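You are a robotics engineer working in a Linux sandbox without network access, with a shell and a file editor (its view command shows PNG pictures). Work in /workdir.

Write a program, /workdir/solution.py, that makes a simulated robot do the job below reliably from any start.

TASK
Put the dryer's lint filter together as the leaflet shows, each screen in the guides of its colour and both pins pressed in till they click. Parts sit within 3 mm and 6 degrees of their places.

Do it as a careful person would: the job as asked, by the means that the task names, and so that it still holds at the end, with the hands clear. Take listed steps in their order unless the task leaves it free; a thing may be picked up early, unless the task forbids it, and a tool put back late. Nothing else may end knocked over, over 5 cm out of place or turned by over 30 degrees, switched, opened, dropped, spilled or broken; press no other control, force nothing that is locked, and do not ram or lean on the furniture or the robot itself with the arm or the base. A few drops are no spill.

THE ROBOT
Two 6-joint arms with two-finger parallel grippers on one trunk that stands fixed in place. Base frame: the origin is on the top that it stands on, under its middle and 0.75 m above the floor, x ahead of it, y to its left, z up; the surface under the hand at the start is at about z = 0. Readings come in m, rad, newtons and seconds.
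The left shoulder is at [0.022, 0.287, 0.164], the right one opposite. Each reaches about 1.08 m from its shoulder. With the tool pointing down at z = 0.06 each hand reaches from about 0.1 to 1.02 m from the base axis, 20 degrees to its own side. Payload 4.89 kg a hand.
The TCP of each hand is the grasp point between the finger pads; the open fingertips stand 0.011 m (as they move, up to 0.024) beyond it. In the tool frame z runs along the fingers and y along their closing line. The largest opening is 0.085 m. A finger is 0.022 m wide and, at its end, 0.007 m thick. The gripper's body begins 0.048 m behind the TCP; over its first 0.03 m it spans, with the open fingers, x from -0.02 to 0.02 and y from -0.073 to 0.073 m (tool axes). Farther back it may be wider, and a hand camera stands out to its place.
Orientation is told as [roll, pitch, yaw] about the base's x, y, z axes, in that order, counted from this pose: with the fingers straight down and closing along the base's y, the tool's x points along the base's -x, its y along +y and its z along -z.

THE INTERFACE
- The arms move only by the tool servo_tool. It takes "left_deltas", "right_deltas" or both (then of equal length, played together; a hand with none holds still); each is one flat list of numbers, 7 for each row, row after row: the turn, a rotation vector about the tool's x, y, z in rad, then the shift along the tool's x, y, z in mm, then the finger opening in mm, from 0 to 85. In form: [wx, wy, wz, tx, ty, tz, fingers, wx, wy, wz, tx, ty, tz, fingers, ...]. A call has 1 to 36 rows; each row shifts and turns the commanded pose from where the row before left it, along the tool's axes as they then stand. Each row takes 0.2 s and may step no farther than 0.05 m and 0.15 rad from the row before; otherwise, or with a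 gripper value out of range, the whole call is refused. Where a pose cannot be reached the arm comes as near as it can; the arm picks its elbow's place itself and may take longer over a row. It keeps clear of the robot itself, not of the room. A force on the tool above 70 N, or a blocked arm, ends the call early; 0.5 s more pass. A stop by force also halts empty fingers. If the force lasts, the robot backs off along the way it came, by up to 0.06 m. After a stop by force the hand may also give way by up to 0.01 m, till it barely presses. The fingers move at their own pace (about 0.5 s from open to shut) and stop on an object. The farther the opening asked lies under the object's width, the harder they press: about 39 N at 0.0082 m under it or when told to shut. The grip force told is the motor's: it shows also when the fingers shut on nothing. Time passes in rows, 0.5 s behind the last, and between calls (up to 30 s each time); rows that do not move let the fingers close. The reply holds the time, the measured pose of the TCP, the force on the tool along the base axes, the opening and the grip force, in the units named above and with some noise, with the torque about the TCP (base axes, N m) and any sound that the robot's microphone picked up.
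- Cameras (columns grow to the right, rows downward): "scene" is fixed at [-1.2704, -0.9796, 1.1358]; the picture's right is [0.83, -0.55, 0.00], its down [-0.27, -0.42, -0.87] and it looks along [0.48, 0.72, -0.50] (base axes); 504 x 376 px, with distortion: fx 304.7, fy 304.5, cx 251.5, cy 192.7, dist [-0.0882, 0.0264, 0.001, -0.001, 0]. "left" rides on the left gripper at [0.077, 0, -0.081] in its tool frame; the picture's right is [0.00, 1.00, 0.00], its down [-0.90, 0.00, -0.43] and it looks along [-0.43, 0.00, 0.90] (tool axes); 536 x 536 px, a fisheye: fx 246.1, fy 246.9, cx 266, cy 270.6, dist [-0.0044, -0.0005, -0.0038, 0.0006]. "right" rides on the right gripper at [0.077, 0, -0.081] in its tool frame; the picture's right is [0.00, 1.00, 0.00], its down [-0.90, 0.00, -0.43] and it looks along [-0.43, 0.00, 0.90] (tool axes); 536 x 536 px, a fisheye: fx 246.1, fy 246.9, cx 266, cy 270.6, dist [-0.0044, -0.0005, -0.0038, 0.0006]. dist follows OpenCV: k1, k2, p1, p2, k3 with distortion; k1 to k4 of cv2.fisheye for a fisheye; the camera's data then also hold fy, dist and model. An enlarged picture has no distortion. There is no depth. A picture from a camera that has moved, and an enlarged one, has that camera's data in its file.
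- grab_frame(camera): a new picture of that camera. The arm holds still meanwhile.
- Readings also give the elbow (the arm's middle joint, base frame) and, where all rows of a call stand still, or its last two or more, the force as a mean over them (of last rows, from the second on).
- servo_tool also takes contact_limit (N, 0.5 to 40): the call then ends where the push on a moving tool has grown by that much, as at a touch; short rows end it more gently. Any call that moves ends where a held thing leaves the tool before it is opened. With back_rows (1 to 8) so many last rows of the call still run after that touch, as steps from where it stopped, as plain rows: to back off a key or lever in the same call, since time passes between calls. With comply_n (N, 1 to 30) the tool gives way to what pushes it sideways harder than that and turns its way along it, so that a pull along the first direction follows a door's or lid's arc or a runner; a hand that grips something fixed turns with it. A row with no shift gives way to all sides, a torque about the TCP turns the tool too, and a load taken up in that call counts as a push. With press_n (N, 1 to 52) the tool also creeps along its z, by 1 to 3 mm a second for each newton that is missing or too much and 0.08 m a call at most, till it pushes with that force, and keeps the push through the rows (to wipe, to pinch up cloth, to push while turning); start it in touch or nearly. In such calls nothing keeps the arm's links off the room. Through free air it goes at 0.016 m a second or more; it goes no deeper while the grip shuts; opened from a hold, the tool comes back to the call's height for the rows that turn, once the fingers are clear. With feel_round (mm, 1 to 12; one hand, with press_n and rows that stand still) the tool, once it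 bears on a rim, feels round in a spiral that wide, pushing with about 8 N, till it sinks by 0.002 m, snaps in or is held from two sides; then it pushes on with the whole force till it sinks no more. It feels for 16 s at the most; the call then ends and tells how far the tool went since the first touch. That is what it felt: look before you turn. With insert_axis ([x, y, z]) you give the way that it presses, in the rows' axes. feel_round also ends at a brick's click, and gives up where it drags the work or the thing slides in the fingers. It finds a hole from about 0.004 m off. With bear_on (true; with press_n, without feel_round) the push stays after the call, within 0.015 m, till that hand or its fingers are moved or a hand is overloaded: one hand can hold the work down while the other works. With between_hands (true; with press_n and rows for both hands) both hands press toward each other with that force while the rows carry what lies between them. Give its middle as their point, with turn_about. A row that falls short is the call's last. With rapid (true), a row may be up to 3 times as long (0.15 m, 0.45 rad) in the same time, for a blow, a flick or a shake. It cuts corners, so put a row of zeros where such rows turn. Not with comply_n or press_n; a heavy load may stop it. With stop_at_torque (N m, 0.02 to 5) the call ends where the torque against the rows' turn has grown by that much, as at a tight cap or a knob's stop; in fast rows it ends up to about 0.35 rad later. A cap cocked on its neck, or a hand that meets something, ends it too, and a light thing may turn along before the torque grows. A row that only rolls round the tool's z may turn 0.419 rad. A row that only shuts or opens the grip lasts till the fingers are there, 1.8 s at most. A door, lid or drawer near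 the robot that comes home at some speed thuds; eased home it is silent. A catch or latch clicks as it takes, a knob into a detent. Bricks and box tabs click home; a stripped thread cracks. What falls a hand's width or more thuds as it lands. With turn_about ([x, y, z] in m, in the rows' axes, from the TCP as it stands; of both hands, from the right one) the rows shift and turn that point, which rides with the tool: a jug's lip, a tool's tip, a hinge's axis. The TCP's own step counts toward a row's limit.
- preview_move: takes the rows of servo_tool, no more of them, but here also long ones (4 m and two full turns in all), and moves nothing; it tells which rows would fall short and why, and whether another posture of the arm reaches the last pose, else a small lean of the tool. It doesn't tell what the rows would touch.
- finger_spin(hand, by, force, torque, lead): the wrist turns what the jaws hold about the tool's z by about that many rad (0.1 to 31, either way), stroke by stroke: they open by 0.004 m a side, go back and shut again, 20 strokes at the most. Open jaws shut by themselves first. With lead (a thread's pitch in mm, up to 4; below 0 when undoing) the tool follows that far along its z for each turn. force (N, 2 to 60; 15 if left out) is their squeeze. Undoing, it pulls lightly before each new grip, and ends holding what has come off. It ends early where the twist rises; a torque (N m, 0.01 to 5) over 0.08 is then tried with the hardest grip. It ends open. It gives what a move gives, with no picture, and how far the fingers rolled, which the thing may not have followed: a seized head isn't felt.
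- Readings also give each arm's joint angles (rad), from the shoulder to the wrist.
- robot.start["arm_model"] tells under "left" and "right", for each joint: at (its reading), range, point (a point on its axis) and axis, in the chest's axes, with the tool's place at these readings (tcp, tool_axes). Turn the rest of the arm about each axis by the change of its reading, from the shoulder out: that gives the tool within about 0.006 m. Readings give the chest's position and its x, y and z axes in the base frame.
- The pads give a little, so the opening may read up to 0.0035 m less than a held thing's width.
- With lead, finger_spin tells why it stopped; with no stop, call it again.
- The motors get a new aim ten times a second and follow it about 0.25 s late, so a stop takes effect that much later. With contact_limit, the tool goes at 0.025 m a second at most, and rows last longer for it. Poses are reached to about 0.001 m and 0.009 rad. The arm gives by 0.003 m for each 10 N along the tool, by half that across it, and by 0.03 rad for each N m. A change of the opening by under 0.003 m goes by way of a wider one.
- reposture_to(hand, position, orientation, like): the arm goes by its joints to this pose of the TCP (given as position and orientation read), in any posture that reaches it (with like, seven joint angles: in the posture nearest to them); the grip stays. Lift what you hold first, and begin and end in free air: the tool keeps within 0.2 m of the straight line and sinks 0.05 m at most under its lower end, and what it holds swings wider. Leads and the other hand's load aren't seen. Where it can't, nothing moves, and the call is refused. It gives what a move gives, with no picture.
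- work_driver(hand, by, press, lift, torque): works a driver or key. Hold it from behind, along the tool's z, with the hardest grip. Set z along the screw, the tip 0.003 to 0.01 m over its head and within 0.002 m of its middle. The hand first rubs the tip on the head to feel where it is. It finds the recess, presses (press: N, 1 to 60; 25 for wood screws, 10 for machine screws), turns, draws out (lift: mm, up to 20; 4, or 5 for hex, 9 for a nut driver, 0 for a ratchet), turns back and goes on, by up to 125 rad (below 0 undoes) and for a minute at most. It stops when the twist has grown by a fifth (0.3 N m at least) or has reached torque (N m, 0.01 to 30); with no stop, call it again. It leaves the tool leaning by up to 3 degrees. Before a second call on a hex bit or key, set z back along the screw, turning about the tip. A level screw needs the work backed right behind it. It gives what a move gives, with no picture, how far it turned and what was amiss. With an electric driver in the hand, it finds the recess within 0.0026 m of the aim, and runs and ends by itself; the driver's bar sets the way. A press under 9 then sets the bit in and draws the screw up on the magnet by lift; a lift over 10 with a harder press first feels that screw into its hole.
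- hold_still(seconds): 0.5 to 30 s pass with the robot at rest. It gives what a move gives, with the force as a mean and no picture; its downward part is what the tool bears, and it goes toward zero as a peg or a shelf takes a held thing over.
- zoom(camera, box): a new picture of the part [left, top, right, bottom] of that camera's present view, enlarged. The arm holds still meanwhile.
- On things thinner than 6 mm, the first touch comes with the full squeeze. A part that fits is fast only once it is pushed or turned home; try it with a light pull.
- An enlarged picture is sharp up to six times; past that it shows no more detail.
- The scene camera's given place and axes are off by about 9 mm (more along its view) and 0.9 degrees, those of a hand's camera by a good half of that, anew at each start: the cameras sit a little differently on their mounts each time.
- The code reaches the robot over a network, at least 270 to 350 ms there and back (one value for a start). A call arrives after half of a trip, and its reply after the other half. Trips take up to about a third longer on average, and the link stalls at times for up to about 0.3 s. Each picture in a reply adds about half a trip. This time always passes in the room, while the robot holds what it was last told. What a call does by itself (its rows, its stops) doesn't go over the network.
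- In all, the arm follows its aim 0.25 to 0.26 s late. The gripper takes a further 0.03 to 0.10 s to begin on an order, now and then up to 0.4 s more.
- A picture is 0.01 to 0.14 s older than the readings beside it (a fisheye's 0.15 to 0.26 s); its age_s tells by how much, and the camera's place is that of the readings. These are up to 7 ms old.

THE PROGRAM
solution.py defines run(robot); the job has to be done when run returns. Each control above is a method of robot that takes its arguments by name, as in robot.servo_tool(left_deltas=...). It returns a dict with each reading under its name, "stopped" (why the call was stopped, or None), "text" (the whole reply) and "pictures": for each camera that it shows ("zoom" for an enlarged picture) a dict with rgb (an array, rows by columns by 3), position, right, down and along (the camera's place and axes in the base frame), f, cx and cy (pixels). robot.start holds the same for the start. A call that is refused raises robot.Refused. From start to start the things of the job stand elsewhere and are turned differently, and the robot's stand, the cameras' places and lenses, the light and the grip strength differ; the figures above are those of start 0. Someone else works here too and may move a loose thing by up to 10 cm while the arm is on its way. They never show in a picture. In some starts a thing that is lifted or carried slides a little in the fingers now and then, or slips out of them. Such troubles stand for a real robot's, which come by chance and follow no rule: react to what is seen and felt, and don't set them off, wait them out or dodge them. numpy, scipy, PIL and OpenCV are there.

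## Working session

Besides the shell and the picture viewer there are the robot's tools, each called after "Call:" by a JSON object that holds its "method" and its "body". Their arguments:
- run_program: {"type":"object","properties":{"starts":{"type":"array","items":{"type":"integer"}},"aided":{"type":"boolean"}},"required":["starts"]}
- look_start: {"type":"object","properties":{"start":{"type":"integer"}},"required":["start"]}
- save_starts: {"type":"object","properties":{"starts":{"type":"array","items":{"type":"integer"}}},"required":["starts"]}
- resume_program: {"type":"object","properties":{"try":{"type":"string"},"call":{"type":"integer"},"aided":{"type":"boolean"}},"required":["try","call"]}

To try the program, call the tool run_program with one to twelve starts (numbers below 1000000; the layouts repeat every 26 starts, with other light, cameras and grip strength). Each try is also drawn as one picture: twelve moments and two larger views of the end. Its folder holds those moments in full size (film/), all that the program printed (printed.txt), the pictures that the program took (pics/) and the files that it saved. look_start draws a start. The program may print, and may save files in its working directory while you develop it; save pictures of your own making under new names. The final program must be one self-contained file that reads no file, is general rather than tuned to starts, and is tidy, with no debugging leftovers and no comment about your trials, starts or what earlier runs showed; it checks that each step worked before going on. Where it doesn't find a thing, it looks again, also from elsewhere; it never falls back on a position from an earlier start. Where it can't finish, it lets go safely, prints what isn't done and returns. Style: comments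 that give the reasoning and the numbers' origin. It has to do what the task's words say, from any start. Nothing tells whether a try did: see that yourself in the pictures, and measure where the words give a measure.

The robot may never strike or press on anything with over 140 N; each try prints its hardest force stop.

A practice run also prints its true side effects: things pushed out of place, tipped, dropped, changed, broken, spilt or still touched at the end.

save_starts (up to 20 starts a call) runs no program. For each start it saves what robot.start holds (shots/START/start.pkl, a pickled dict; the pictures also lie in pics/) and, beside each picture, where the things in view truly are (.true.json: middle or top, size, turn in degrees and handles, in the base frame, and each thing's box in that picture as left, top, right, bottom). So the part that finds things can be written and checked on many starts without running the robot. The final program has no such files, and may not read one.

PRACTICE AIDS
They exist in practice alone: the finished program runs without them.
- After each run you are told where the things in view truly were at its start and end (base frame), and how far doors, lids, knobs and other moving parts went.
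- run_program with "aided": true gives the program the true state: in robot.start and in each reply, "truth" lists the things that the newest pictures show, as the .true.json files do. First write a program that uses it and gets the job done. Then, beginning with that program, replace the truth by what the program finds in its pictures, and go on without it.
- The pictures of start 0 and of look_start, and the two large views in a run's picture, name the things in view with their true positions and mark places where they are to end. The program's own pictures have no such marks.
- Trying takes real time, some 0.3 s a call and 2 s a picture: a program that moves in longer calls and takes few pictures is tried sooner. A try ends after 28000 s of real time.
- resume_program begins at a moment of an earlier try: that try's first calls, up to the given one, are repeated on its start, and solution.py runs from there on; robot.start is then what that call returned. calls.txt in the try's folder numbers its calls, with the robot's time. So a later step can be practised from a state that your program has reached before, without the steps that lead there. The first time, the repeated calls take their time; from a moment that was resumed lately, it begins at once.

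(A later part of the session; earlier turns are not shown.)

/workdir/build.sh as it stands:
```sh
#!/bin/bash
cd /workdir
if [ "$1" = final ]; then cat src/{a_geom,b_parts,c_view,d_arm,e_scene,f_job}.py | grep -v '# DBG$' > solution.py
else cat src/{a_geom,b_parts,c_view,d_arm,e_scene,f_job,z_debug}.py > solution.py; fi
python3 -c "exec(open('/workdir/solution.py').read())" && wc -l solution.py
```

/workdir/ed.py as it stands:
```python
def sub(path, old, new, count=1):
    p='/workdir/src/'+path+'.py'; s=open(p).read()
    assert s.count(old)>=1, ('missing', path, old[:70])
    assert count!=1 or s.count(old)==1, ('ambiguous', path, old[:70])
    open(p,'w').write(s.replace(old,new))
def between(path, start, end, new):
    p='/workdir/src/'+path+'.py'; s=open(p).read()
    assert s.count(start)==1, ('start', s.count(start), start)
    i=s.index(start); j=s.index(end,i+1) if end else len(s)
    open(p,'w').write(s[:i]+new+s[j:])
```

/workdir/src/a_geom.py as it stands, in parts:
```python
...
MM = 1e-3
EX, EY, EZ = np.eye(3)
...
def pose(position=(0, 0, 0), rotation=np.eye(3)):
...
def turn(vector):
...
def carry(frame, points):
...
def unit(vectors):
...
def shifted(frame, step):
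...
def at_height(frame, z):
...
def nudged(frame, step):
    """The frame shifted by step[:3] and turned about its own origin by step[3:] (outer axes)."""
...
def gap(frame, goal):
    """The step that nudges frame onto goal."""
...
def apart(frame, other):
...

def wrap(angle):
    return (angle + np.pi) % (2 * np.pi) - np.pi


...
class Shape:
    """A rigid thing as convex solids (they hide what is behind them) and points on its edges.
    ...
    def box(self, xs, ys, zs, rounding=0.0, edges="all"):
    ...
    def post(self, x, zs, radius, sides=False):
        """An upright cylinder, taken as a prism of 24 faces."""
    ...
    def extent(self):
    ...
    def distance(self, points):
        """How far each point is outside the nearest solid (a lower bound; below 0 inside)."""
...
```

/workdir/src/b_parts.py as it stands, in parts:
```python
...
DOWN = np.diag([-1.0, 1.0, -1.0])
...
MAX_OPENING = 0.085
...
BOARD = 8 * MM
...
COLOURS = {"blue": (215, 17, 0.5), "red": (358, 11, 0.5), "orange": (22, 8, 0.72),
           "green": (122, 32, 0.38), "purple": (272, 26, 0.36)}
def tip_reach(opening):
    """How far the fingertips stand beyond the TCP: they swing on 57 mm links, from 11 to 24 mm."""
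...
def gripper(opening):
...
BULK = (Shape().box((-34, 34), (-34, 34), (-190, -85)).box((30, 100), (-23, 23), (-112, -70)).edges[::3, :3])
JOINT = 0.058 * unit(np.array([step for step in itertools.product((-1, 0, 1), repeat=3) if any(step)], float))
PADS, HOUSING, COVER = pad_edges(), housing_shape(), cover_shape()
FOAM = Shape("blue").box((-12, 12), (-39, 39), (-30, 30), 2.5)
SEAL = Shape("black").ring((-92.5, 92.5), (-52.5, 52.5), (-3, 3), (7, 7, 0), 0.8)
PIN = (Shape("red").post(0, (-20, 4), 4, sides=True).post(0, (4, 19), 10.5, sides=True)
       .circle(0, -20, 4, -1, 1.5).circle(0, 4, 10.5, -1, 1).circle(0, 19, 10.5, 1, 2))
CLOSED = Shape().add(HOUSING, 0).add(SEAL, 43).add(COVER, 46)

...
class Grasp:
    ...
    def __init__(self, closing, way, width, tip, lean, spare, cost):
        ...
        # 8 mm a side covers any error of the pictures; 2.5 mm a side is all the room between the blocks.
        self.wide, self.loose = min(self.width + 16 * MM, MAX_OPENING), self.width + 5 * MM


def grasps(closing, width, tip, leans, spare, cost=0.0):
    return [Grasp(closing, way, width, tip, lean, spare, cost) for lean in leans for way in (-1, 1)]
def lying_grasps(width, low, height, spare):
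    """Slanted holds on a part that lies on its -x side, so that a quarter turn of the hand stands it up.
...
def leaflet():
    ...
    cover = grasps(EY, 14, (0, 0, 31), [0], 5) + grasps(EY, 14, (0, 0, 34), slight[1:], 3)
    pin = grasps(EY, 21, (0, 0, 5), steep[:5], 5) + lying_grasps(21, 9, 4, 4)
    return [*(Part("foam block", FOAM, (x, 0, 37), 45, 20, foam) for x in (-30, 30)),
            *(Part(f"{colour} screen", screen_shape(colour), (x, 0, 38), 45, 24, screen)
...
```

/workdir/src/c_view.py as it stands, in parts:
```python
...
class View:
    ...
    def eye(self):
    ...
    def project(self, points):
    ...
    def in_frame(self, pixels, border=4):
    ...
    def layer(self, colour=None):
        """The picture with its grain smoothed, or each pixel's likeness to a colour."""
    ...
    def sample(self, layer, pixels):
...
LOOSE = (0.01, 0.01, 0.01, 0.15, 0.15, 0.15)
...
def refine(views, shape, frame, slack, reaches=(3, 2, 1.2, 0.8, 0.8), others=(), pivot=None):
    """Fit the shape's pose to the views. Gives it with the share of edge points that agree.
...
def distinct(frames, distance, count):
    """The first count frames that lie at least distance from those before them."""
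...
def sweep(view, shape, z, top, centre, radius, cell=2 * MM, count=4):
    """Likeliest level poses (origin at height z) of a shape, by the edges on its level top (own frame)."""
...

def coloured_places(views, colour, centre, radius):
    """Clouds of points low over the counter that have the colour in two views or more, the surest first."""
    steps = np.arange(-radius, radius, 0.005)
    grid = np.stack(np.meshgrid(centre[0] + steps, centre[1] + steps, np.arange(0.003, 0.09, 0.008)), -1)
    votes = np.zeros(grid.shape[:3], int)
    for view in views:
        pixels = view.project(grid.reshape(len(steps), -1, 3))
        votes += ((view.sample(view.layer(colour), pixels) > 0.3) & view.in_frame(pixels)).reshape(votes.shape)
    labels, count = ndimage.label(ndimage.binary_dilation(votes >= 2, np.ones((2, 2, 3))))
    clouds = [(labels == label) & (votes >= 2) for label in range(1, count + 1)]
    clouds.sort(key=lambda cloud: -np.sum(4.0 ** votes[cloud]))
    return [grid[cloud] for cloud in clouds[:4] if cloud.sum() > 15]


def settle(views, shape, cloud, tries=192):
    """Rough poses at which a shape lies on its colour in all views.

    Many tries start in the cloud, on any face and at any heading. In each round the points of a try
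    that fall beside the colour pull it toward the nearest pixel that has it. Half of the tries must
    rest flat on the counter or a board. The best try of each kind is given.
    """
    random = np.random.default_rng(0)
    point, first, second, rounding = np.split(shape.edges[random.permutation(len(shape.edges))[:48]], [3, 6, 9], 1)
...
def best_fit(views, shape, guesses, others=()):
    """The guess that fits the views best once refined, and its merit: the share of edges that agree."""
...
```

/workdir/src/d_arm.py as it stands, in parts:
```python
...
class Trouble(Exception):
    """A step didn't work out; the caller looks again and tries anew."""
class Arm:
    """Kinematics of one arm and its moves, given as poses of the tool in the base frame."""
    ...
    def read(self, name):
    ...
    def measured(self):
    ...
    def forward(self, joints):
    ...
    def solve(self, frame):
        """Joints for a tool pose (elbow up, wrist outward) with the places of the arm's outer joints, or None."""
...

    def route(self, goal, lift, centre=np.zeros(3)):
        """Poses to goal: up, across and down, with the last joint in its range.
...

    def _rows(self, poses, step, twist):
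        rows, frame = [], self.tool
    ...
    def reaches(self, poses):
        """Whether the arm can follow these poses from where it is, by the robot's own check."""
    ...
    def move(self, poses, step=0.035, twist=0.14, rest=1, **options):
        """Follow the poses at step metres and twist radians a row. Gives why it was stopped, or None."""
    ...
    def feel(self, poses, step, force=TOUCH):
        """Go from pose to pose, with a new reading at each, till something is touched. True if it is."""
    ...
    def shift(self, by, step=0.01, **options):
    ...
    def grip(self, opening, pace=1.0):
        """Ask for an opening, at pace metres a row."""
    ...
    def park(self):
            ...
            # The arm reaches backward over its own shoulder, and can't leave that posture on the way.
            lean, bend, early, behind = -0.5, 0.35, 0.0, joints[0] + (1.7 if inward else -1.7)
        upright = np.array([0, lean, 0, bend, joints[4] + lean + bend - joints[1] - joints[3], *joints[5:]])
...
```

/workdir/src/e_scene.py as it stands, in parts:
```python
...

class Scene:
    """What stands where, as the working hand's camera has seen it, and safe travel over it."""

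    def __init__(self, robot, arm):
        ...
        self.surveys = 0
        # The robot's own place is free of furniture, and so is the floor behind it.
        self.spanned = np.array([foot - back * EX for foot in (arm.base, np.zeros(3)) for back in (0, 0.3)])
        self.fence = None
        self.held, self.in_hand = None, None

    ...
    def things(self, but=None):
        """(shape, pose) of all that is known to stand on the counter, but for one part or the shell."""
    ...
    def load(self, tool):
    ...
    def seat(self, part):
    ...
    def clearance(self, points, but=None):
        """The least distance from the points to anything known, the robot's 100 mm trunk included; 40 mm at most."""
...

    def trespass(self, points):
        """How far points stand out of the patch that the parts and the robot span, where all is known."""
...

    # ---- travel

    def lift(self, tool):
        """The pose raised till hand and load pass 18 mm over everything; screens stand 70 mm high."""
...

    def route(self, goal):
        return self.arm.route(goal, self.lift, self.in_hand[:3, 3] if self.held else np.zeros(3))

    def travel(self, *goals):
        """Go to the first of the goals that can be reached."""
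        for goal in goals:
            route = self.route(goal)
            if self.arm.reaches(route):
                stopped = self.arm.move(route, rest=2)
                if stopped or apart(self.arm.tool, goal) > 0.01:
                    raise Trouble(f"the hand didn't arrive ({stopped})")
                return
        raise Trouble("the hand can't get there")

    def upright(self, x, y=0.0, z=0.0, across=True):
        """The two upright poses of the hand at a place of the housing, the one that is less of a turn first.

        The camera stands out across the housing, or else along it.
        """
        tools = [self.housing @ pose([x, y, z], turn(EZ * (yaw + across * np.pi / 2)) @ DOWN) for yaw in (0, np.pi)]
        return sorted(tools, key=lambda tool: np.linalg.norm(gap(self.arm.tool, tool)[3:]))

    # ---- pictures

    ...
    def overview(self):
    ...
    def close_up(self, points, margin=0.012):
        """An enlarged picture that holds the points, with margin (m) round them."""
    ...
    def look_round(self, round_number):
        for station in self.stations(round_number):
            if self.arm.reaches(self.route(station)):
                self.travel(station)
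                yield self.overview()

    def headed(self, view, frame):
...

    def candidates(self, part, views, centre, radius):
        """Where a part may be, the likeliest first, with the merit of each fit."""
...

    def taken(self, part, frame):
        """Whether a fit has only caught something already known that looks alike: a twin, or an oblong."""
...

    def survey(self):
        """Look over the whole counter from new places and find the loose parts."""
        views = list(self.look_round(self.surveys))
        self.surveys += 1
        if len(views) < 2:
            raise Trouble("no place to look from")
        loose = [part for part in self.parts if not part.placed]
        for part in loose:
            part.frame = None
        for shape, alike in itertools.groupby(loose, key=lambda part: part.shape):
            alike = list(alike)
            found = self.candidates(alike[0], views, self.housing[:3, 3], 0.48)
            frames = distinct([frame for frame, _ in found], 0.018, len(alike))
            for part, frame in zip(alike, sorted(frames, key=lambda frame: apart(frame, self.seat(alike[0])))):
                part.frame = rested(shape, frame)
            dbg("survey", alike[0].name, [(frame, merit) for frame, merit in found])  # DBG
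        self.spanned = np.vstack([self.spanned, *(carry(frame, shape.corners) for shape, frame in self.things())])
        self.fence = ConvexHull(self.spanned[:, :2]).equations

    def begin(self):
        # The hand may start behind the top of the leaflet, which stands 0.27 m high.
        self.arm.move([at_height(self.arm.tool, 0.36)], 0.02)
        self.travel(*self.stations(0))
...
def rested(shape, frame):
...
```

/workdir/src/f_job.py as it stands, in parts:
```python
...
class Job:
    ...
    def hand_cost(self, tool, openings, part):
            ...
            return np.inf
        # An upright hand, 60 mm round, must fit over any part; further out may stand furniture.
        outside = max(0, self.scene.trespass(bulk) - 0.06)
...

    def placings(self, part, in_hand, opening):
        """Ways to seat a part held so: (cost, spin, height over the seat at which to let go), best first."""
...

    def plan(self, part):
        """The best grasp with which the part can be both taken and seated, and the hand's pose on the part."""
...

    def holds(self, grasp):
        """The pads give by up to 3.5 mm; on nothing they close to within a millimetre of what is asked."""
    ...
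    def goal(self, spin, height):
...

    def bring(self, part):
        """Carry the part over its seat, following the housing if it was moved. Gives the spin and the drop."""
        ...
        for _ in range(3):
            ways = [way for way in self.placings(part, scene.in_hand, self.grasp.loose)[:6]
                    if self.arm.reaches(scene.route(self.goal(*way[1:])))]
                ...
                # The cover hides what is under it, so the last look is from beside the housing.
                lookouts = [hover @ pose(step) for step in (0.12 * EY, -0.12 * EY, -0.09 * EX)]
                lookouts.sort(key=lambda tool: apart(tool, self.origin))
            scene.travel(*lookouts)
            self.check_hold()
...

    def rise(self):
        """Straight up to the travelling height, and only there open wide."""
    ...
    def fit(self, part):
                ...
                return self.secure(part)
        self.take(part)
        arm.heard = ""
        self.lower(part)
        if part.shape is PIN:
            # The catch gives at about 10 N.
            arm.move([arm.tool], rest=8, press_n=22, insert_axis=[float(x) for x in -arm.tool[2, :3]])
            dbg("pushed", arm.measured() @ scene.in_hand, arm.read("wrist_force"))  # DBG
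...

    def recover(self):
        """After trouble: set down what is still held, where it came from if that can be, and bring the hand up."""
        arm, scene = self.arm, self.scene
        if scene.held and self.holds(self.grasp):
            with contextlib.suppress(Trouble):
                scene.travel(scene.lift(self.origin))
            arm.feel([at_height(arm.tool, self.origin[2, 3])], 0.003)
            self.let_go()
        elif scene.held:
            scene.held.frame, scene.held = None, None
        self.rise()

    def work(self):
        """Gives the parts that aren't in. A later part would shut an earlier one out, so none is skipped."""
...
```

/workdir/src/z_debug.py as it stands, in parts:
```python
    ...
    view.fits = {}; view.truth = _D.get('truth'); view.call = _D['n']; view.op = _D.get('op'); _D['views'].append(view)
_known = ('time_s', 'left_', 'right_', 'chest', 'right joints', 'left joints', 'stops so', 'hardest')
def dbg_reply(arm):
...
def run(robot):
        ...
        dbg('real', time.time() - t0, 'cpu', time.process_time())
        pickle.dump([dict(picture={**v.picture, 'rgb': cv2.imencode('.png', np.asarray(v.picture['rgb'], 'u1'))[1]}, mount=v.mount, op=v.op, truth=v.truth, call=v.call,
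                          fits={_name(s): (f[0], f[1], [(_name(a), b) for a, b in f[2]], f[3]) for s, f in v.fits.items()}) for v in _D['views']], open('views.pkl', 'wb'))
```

```bash
cd /workdir && cp -r src src_013 && python3 - <<'E'
from ed import *
# --- arm: lane route, park
between('d_arm',"    def route(self, goal, lift","    def _rows(",'''    def route(self, goal, lift, centre, lane):
        """Poses to goal: up, across and down, with the last joint in its range.

        lift raises a pose to a safe height. The hand turns about centre (tool frame), so that a load
        sweeps as little as it can. For a long move or a turn it first draws back to x = lane.
        """
        ends = [lift(self.tool), lift(goal)]
        solved = [self.solve(frame) for frame in ends]
        if solved[1] is None:
            return None
        first = self.read("joint angles") if solved[0] is None else solved[0][0]
        last = solved[1][0]
        hand = -self.length * EZ
        nearest = min(0.25, *(np.linalg.norm((carry(frame, hand) - self.base)[:2]) for frame in ends))

        def off_foot(frame):
            out = (carry(frame, hand) - self.base) * [1, 1, 0]
            return lift(shifted(frame, out * max(0, nearest / np.linalg.norm(out) - 1)))

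        turns = ends
        if apart(*ends) > 0.13 or np.linalg.norm(gap(*ends)[3:]) > 0.6:
            turns = [shifted(frame, EX * min(0, lane - carry(frame, centre)[0])) for frame in ends]
        places = [carry(frame, centre) for frame in turns]
        count = int(max(apart(*turns) / 0.15, np.abs(last - first).max() / 0.5)) + 1
        between = []
        for share in np.arange(1, count) / count:
            rotation = self.forward(first + share * (last - first))[:3, :3]
            between.append(pose(places[0] + share * (places[1] - places[0]) - rotation @ centre, rotation))
        return [ends[0], *map(off_foot, [turns[0], *between, turns[1]]), ends[1], goal]

''')
sub('d_arm',"joints[0] + (1.7 if inward else -1.7)","joints[0] + (3.2 if inward else -1.7)")
# --- scene
sub('e_scene','''class Scene:
''','''# Long moves and turns keep this far ahead: a load sweeps 0.16 m round, and so clears both the trunk
# and what stands behind the parts.
LANE = 0.25
# The map of free room has 5 mm cells and spans 1.5 m each way from the trunk.
CELL, CELLS = 0.005, 600


def cells(points):
    return np.clip(np.rint(points[:, :2] / CELL) + CELLS // 2, 0, CELLS - 1).astype(np.int32)


class Scene:
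''')
between('e_scene',"        # The robot's own place is free","        self.held, self.in_hand","""        # For each cell, how far it lies from room that is known to be free of furniture.
        self.unknown = np.full((CELLS, CELLS), CELL)
""")
between('e_scene',"    def trespass(self, points):","    # ---- travel",'''    def mark_free(self):
        """No furniture stands between the parts and the robot, nor on the floor just behind the robot."""
        own = np.array([foot - back * EX for foot in (self.arm.base, np.zeros(3)) for back in (0, 0.3)])
        unknown = (self.unknown > 0).astype(np.uint8)
        for shape, frame in self.things():
            cv2.fillConvexPoly(unknown, cv2.convexHull(cells(np.vstack([own, carry(frame, shape.corners)]))), 0)
        self.unknown = ndimage.distance_transform_edt(unknown) * CELL

    def risk(self, points):
        """A cost for standing out of the free room. The first 60 mm are free: a hand must fit over any part."""
        columns, rows = cells(points).T
        return max(0, self.unknown[rows, columns].max() - 0.06) / 0.025

''')
between('e_scene',"    def route(self, goal):","    def upright(",'''    def route(self, goal):
        """A safe way to the goal that the arm can follow, or None."""
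        centre = self.in_hand[:3, 3] if self.held else np.zeros(3)
        # A hand that leans back toward the trunk may need a lane further out.
        for lane in (LANE, LANE + 0.08):
            route = self.arm.route(goal, self.lift, centre, lane)
            if self.arm.reaches(route):
                return route
        return None

    def travel(self, *goals):
        """Go to the first of the goals that can be reached."""
        route = next(filter(None, map(self.route, goals)), None)
        if route is None:
            raise Trouble("the hand can't get there")
        stopped = self.arm.move(route, rest=2)
        if stopped or apart(self.arm.tool, route[-1]) > 0.01:
            raise Trouble(f"the hand didn't arrive ({stopped})")

''')
between('e_scene','''        """The two upright poses of the hand''',"    # ---- pictures",'''        """The two upright poses of the hand at a place of the housing, the safer and nearer one first.

        The camera stands out across the housing, or else along it.
        """
        tools = [self.housing @ pose([x, y, z], turn(EZ * (yaw + across * np.pi / 2)) @ DOWN) for yaw in (0, np.pi)]
        return sorted(tools, key=lambda tool: askew(self.arm.tool, tool) + self.risk(carry(tool, BULK)))

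''')
sub('a_geom','''def wrap(angle):''','''def askew(frame, other):
    return np.linalg.norm(gap(frame, other)[3:])


def wrap(angle):''')
sub('d_arm',"np.linalg.norm(gap(*ends)[3:]) > 0.6","askew(*ends) > 0.6")
sub('e_scene','''            if self.arm.reaches(self.route(station)):
                self.travel(station)
                yield self.overview()
''','''            with contextlib.suppress(Trouble):
                self.travel(station)
                yield self.overview()
''')
between('e_scene',"    def candidates(self","    def taken(",'''    def candidates(self, part, views):
        """Where a part may be, the likeliest first, with the merit of each fit."""
        shape, others = part.shape, self.things(part)
        centre, radius = self.housing[:3, 3], 0.5
        if shape.colour in COLOURS:
            fits = [best_fit(some, shape, settle(some, shape, cloud), others)
                    for cloud, some in coloured_places(views, shape.colour, centre, radius)]
        else:
            # Seal and cover lie on their board, or else on the counter or on the housing.
            top, levels = (0.003, (0.023, 0.003, 0.06)) if shape is SEAL else (0.029, (BOARD, 0.055))
            views = views[-3:]
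            fits = [best_fit(views, shape, [guess], others) for z in levels[:1 if self.surveys == 1 else None]
                    for guess in sweep(views[self.surveys % len(views)], shape, z, top, centre, radius)]
        # Real parts score 0.6 and more; toys, guides and the leaflet's drawings less than 0.4.
        return [(frame, merit) for frame, merit in sorted(fits, key=lambda fit: -fit[1])
                if merit > 0.45 and not self.taken(part, frame)]

''')
between('e_scene',"    def survey(self):","    def begin(",'''    def survey(self):
        """Look over the whole counter, from more and more places till all loose parts are found."""
        loose, views = [part for part in self.parts if not part.placed], []
        for part in loose:
            part.frame = None
        for _ in range(3):
            views += self.look_round(self.surveys)
            self.surveys += 1
            for shape, alike in itertools.groupby(loose, key=lambda part: part.shape):
                alike = list(alike)
                if len(views) > 1 and alike[-1].frame is None:
                    found = self.candidates(alike[0], views)
                    frames = distinct([frame for frame, _ in found], 0.018, len(alike))
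                    frames.sort(key=lambda frame: apart(frame, self.seat(alike[0])))
                    for part, frame in zip(alike, frames):
                        part.frame = rested(shape, frame)
                    dbg("survey", alike[0].name, [(frame, merit) for frame, merit in found])  # DBG
            if all(part.frame is not None for part in loose):
                break
        self.mark_free()

''')
between('c_view',"def coloured_places(","def settle(",'''def coloured_places(views, colour, centre, radius):
    """Clouds of points low over the counter that have the colour in two views or more, the surest first.

    Each comes with the three views that show it best.
    """
    steps = np.arange(-radius, radius, 0.005)
    grid = np.stack(np.meshgrid(centre[0] + steps, centre[1] + steps, np.arange(0.003, 0.09, 0.008)), -1)
    marks = []
    for view in views:
        pixels = view.project(grid.reshape(len(steps), -1, 3))
        marks.append(((view.sample(view.layer(colour), pixels) > 0.3) & view.in_frame(pixels)).reshape(grid.shape[:3]))
    votes = np.sum(marks, axis=0)
    labels, count = ndimage.label(ndimage.binary_dilation(votes >= 2, np.ones((2, 2, 3))))
    clouds = [(labels == label) & (votes >= 2) for label in range(1, count + 1)]
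    clouds.sort(key=lambda cloud: -np.sum(4.0 ** np.minimum(votes[cloud], 3)))
    for cloud in clouds[:1 + len(views)]:
        if cloud.sum() > 15:
            support = [-np.sum(4.0 ** votes[cloud & mark]) for mark in marks]
            yield grid[cloud], [views[k] for k in np.argsort(support)[:3]]


''')
E
grep -n "scene.route\|self.route\|trespass\|reaches(" src/*.py
```

```text
src/d_arm.py:130:    def reaches(self, poses):
src/e_scene.py:91:            if self.arm.reaches(route):
src/e_scene.py:97:        route = next(filter(None, map(self.route, goals)), None)
src/f_job.py:34:        outside = max(0, self.scene.trespass(bulk) - 0.06)
src/f_job.py:68:            if self.arm.reaches(self.scene.route(part.frame @ hold)):
src/f_job.py:84:            for goals in (sorted(aside, key=lambda tool: scene.trespass(carry(tool, BULK))), [hover]):
src/f_job.py:111:        stopped = arm.move(scene.route(scene.lift(above)), rest=0)
src/f_job.py:170:                    if self.arm.reaches(scene.route(self.goal(*way[1:])))]
```

```bash
cd /workdir && python3 - <<'E'
from ed import *
sub('b_parts','''        self.wide, self.loose = min(self.width + 16 * MM, MAX_OPENING), self.width + 5 * MM
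''','''        self.wide, self.loose = min(self.width + 16 * MM, MAX_OPENING), self.width + 5 * MM
        # Fingers that point up the part can't seat it; they can only lay it down for another grasp.
        self.halfway = lean > 90
''')
sub('b_parts','''lying_grasps(21, 9, 4, 4)
''','''lying_grasps(21, 9, 4, 4) + grasps(EY, 21, (-2, 0, 10), [135], 3, 6.0)
''')
sub('b_parts','''CLOSED = Shape()''','''# The quarter turn about its head that brings a pin from standing on that head to lying on its -x side.
PIN_LAID = pose(EZ * 8.5 * MM, turn(EY * np.pi / 2)) @ pose(EZ * -11.5 * MM)
CLOSED = Shape()''')
between('f_job',"        # An upright hand, 60 mm round","    def placings",'''        return (1.5 * lean + max(0, 1 - tight / 0.008) + 2 * max(0, 1 - roomy / 0.035) + self.scene.risk(bulk)
                + 2 * max(0, abs(joints[6]) - 2.5))

''')
between('f_job',"    def plan(self, part):","    def holds(",'''    def plan(self, part, frame):
        """The best grasp by which a part at frame can be both taken and seated, with the hand's pose; or None."""
        ways = []
        for grasp in part.grasps:
            picks = []
            for twin in part.twins:
                tool = frame @ twin @ grasp.tool
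                tried = sum(apart(tool, old) < 0.015 and askew(tool, old) < 0.5 for old in self.failed)
                cost = self.hand_cost(tool, [grasp.wide, grasp.width], part) + 2 * tried
                if grasp.halfway and cost < np.inf:
                    cost += self.hand_cost(frame @ twin @ PIN_LAID @ grasp.tool, [grasp.loose], part)
                if cost < np.inf:
                    picks.append((grasp.cost + cost + 0.15 * askew(self.arm.tool, tool), tool))
            if picks:
                placings = [(0,)] if grasp.halfway else self.placings(part, inv(grasp.tool), grasp.loose)
                ways += [(cost + placing[0], grasp, tool) for placing in placings[:1] for cost, tool in picks]
        for cost, grasp, tool in sorted(ways, key=lambda way: way[0])[:40]:
            if self.scene.route(tool):
                dbg("plan", cost, grasp.width, tool, len(ways))  # DBG
                return grasp, tool
        return None

    # ---- taking

    def measure(self, part, hover):
        """Fit the part's pose to two close views: from hover, and 80 mm short of it for depth."""
        scene = self.scene
        inward = unit(np.array([LANE, scene.housing[1, 3], hover[2, 3]]) - hover[:3, 3])
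        short = [shifted(hover, 0.08 * turn(EZ * angle) @ inward + 0.02 * EZ) for angle in (0, 1, -1, 2, -2)]
        views = []
        for goals in (short, [hover]):
            scene.travel(*goals)
            views.append(scene.close_up(carry(part.frame, part.shape.corners), 0.02))
        guesses = [part.frame]
        if part.shape.colour in COLOURS:
            guesses += settle(views, part.shape, carry(part.frame, 0.3 * part.shape.corners))
        frame, merit = best_fit(views, part.shape, guesses, scene.things(part))
        # The last view alone must agree too, or the part was moved between the two.
        fresh = frame is not None and refine(views[1:], part.shape, frame, LOOSE, [0.8], scene.things(part))[1]
        dbg("inspect", part.name, frame, merit, fresh)  # DBG
        if min(merit, fresh) < 0.45 or scene.taken(part, frame):
            part.frame = None
            raise Trouble(f"the {part.name} isn't where it was")
        part.frame = rested(part.shape, frame)

    def inspect(self, part):
        """Hover over the part and measure it. Gives the grasp and the hand's pose for it."""
        # From afar a small part's slant is unsure: if no grasp fits, hover as over one that stands upright.
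        standing = pose([*part.frame[:2, 3], part.shape.extent[2] + BOARD])
        way = self.plan(part, part.frame) or self.plan(part, standing)
        for _ in range(3):
            if way is None:
                break
            hover = self.scene.lift(way[1])
            self.measure(part, hover)
            way = self.plan(part, part.frame)
            if way and apart(hover, self.scene.lift(way[1])) < 0.02 and askew(hover, way[1]) < 0.3:
                break
        if way is None:
            part.frame = None
            raise Trouble(f"no way to take the {part.name}")
        return way

    def take(self, part):
        arm, scene = self.arm, self.scene
        grasp, tool = self.inspect(part)
        # The fingers come down in the plane of their pads, which isn't plumb if the part leans.
        up = unit(EZ - tool[:3, 1] * tool[2, 1])
        above = shifted(tool, up * 0.03)
        arm.asked = grasp.wide
        scene.travel(scene.lift(above))
        if arm.feel([above, shifted(tool, up * 0.01)], 0.005) or arm.feel([tool], 0.002):
            # Closing makes the fingers longer, so they first come off what they have touched.
            arm.shift(up * (tip_reach(grasp.width) - tip_reach(grasp.wide)))
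        if apart(arm.tool, tool) > grasp.spare + MM:
            self.failed.append(tool)
            raise Trouble(f"something is in the way at the {part.name}")
        # Slowly up to the part, which may stand on a narrow foot, then with the full squeeze.
        arm.grip(max(0, grasp.width - 9 * MM), 3 * MM)
        dbg("gripped", arm.opening, gap(tool, arm.measured()) * 1e3)  # DBG
        if not self.holds(grasp):
            self.failed.append(tool)
            arm.grip(max(grasp.wide, min(arm.opening + 0.01, MAX_OPENING)))
            raise Trouble(f"the fingers missed the {part.name}")
        scene.held, scene.in_hand = part, inv(arm.tool) @ tool @ inv(grasp.tool)
        self.grasp, self.origin, self.gripped = grasp, arm.tool, scene.in_hand
        arm.shift(EZ * 0.03, 0.008, rest=0)

''')
sub('f_job','''                    if self.arm.reaches(scene.route(self.goal(*way[1:])))]
            if not ways:
                break
            _, spin, drop = ways[0]
''','''                    if scene.route(self.goal(*way[1:])))
            _, spin, drop = next(ways, (None,) * 3)
            if spin is None:
                break
''')
sub('f_job','''ways = [way for way in self.placings(part, scene.in_hand, self.grasp.loose)[:6]''','''ways = (way for way in self.placings(part, scene.in_hand, self.grasp.loose)''')
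sub('f_job','''                lookouts = [hover @ pose(step) for step in (0.12 * EY, -0.12 * EY, -0.09 * EX)]
                lookouts.sort(key=lambda tool: apart(tool, self.origin))
''','''                lookouts = sorted((hover @ pose(step) for step in (0.12 * EY, -0.12 * EY, -0.09 * EX)), key=self.detour)
''')
sub('f_job','''    def bring(self, part):''','''    def detour(self, tool):
        """A cost for stopping at a pose on the way with the held part."""
        points = carry(tool @ self.scene.in_hand, self.scene.held.shape.edges[:, :3])
        return apart(tool, self.origin) + self.scene.risk(points) + 10 * (self.scene.clearance(points) < 0.012)

    def bring(self, part):''')
sub('f_job','''        self.take(part)
        arm.heard = ""
''','''        self.take(part)
        if self.grasp.halfway:
            self.set_down(self.origin @ scene.in_hand @ PIN_LAID @ inv(scene.in_hand))
            raise Trouble("the pin stood on its head and was laid on its side")
        arm.heard = ""
''')
sub('f_job','''    def rise(self):''','''    def set_down(self, tool):
        """Put the held part down with the hand at this pose; or right below, if the hand can't get there."""
        with contextlib.suppress(Trouble):
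            self.scene.travel(self.scene.lift(tool))
        self.arm.feel([at_height(self.arm.tool, tool[2, 3])], 0.003)
        self.let_go()

    def rise(self):''')
between('f_job',"    def recover(self):","    def work(",'''    def recover(self):
        """After trouble: put back what is still held, and bring the hand up."""
        scene = self.scene
        if scene.held and self.holds(self.grasp):
            self.set_down(self.origin)
        elif scene.held:
            scene.held.frame, scene.held = None, None
        self.rise()

''')
# debug: record the path
sub('z_debug','''_known = (''','''_move = Arm.move; _sinit = Scene.__init__; _D['path'] = []
def _mv(self, poses, *a, **k):
    sc = _D.get('scene'); start = self.tool; held = (_name(sc.held.shape), sc.in_hand) if sc and sc.held and self.side == 'right' else None
    out = _move(self, poses, *a, **k)
    _D['path'].append((_D['t'], self.side, [start, *(poses if not out else [self.tool])], self.asked, held)); return out
def _si(self, *a): _sinit(self, *a); _D['scene'] = self
Arm.move = _mv; Scene.__init__ = _si
_known = ('head pan', ''')
sub('z_debug','''        pickle.dump([dict(''','''        pickle.dump((_D['path'], {k: v for k, v in robot.start.items() if k != 'pictures'}), open('path.pkl', 'wb'))
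        pickle.dump([dict(''')
E
./build.sh; awk 'length>120{print FILENAME": "FNR}' src/[a-f]*.py
cat > audit.py <<'E'
import sys,pickle,re,ast
for f in ('a_geom','b_parts','d_arm'): exec(open(f'/workdir/src/{f}.py').read())
lay={};k=None
for l in open('/workdir/lay.txt'):
    if l.startswith('=='): k=int(l.split()[1]); lay[k]={}
    else:
        m=re.match(r'\s+(.*?) (\[.*?\]) (\[.*?\]) (\S+)',l)
        if m: lay[k][m[1]]=(ast.literal_eval(m[2]),ast.literal_eval(m[3]),float(m[4]))
def obstacles(k):
    L=lay[k]; out={}
    c,s,y=L['lint filter leaflet']; F=pose([c[0],c[1],0],turn(EZ*np.radians(y+90)))
    out['leaflet']=(Shape().box((0,6),(-210,210),(0,305),edges=None),F@pose([-.0965,0,0],turn(EY*np.radians(30))))
    c,s,y=L.get('cream trolley',([0.488,0.125,0.382],0,-90))
    out['trolley']=(Shape().box((-188,188),(-118,118),(0,724),edges=None),pose([c[0],c[1],0],turn(EZ*np.radians(y+90))))
    out['trunk']=(Shape().post(0,(0,500),50),np.eye(4))
    return out
class R: pass
for run in sys.argv[1:]:
    path,start=pickle.load(open(f'/workdir/{run}/path.pkl','rb')); r=R(); r.start=start; arm=Arm(r,'right')
    obs=obstacles(int(run.strip('/').split('start')[1])%26); worst={}
    for t,side,poses,op,held in path:
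        if side!='right' or t<12: continue
        for a,b in zip(poses,poses[1:]):
            g=gap(a,b); n=int(max(np.linalg.norm(g[:3])/.02,np.linalg.norm(g[3:])/.15))+1
            for s in np.arange(1,n+1)/n:
                T=nudged(a,g*s); P={'hand':np.vstack([carry(T,BULK),carry(T,gripper(round(op,2)).corners)])}
                so=arm.solve(T)
                if so: P['wrist']=(so[1][:,None]+JOINT).reshape(-1,3)
                if held: P['load']=carry(T@held[1],{'cover':COVER,'blue':FOAM,'black':SEAL,'red':PIN}.get(held[0],FOAM).edges[:,:3])
                for on,(sh,F) in obs.items():
                    for pn,p in P.items():
                        d=sh.distance(carry(inv(F),p)).min()
                        if d<worst.get(on,(9,))[0]: worst[on]=(d,pn,t,np.round(T[:3,3],2))
    print(run[5:],' | '.join(f'{k} {v[0]*1e3:.0f} {v[1]} t{v[2]:.0f} {v[3]}' for k,v in worst.items()))
E
```

```text
1660 solution.py
src/b_parts.py: 168
src/f_job.py: 160
```

```bash
cd /workdir && python3 - <<'E'
from ed import *
sub('b_parts','''    pin = grasps(EY, 21, (0, 0, 5), steep[:5], 5) + lying_grasps(21, 9, 4, 4) + grasps(EY, 21, (-2, 0, 10), [135], 3, 6.0)
''','''    pin = (grasps(EY, 21, (0, 0, 5), steep[:5], 5) + lying_grasps(21, 9, 4, 4)
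           + grasps(EY, 21, (-2, 0, 10), [135], 3, 6.0))
''')
E
./build.sh
```

```text
1661 solution.py
```

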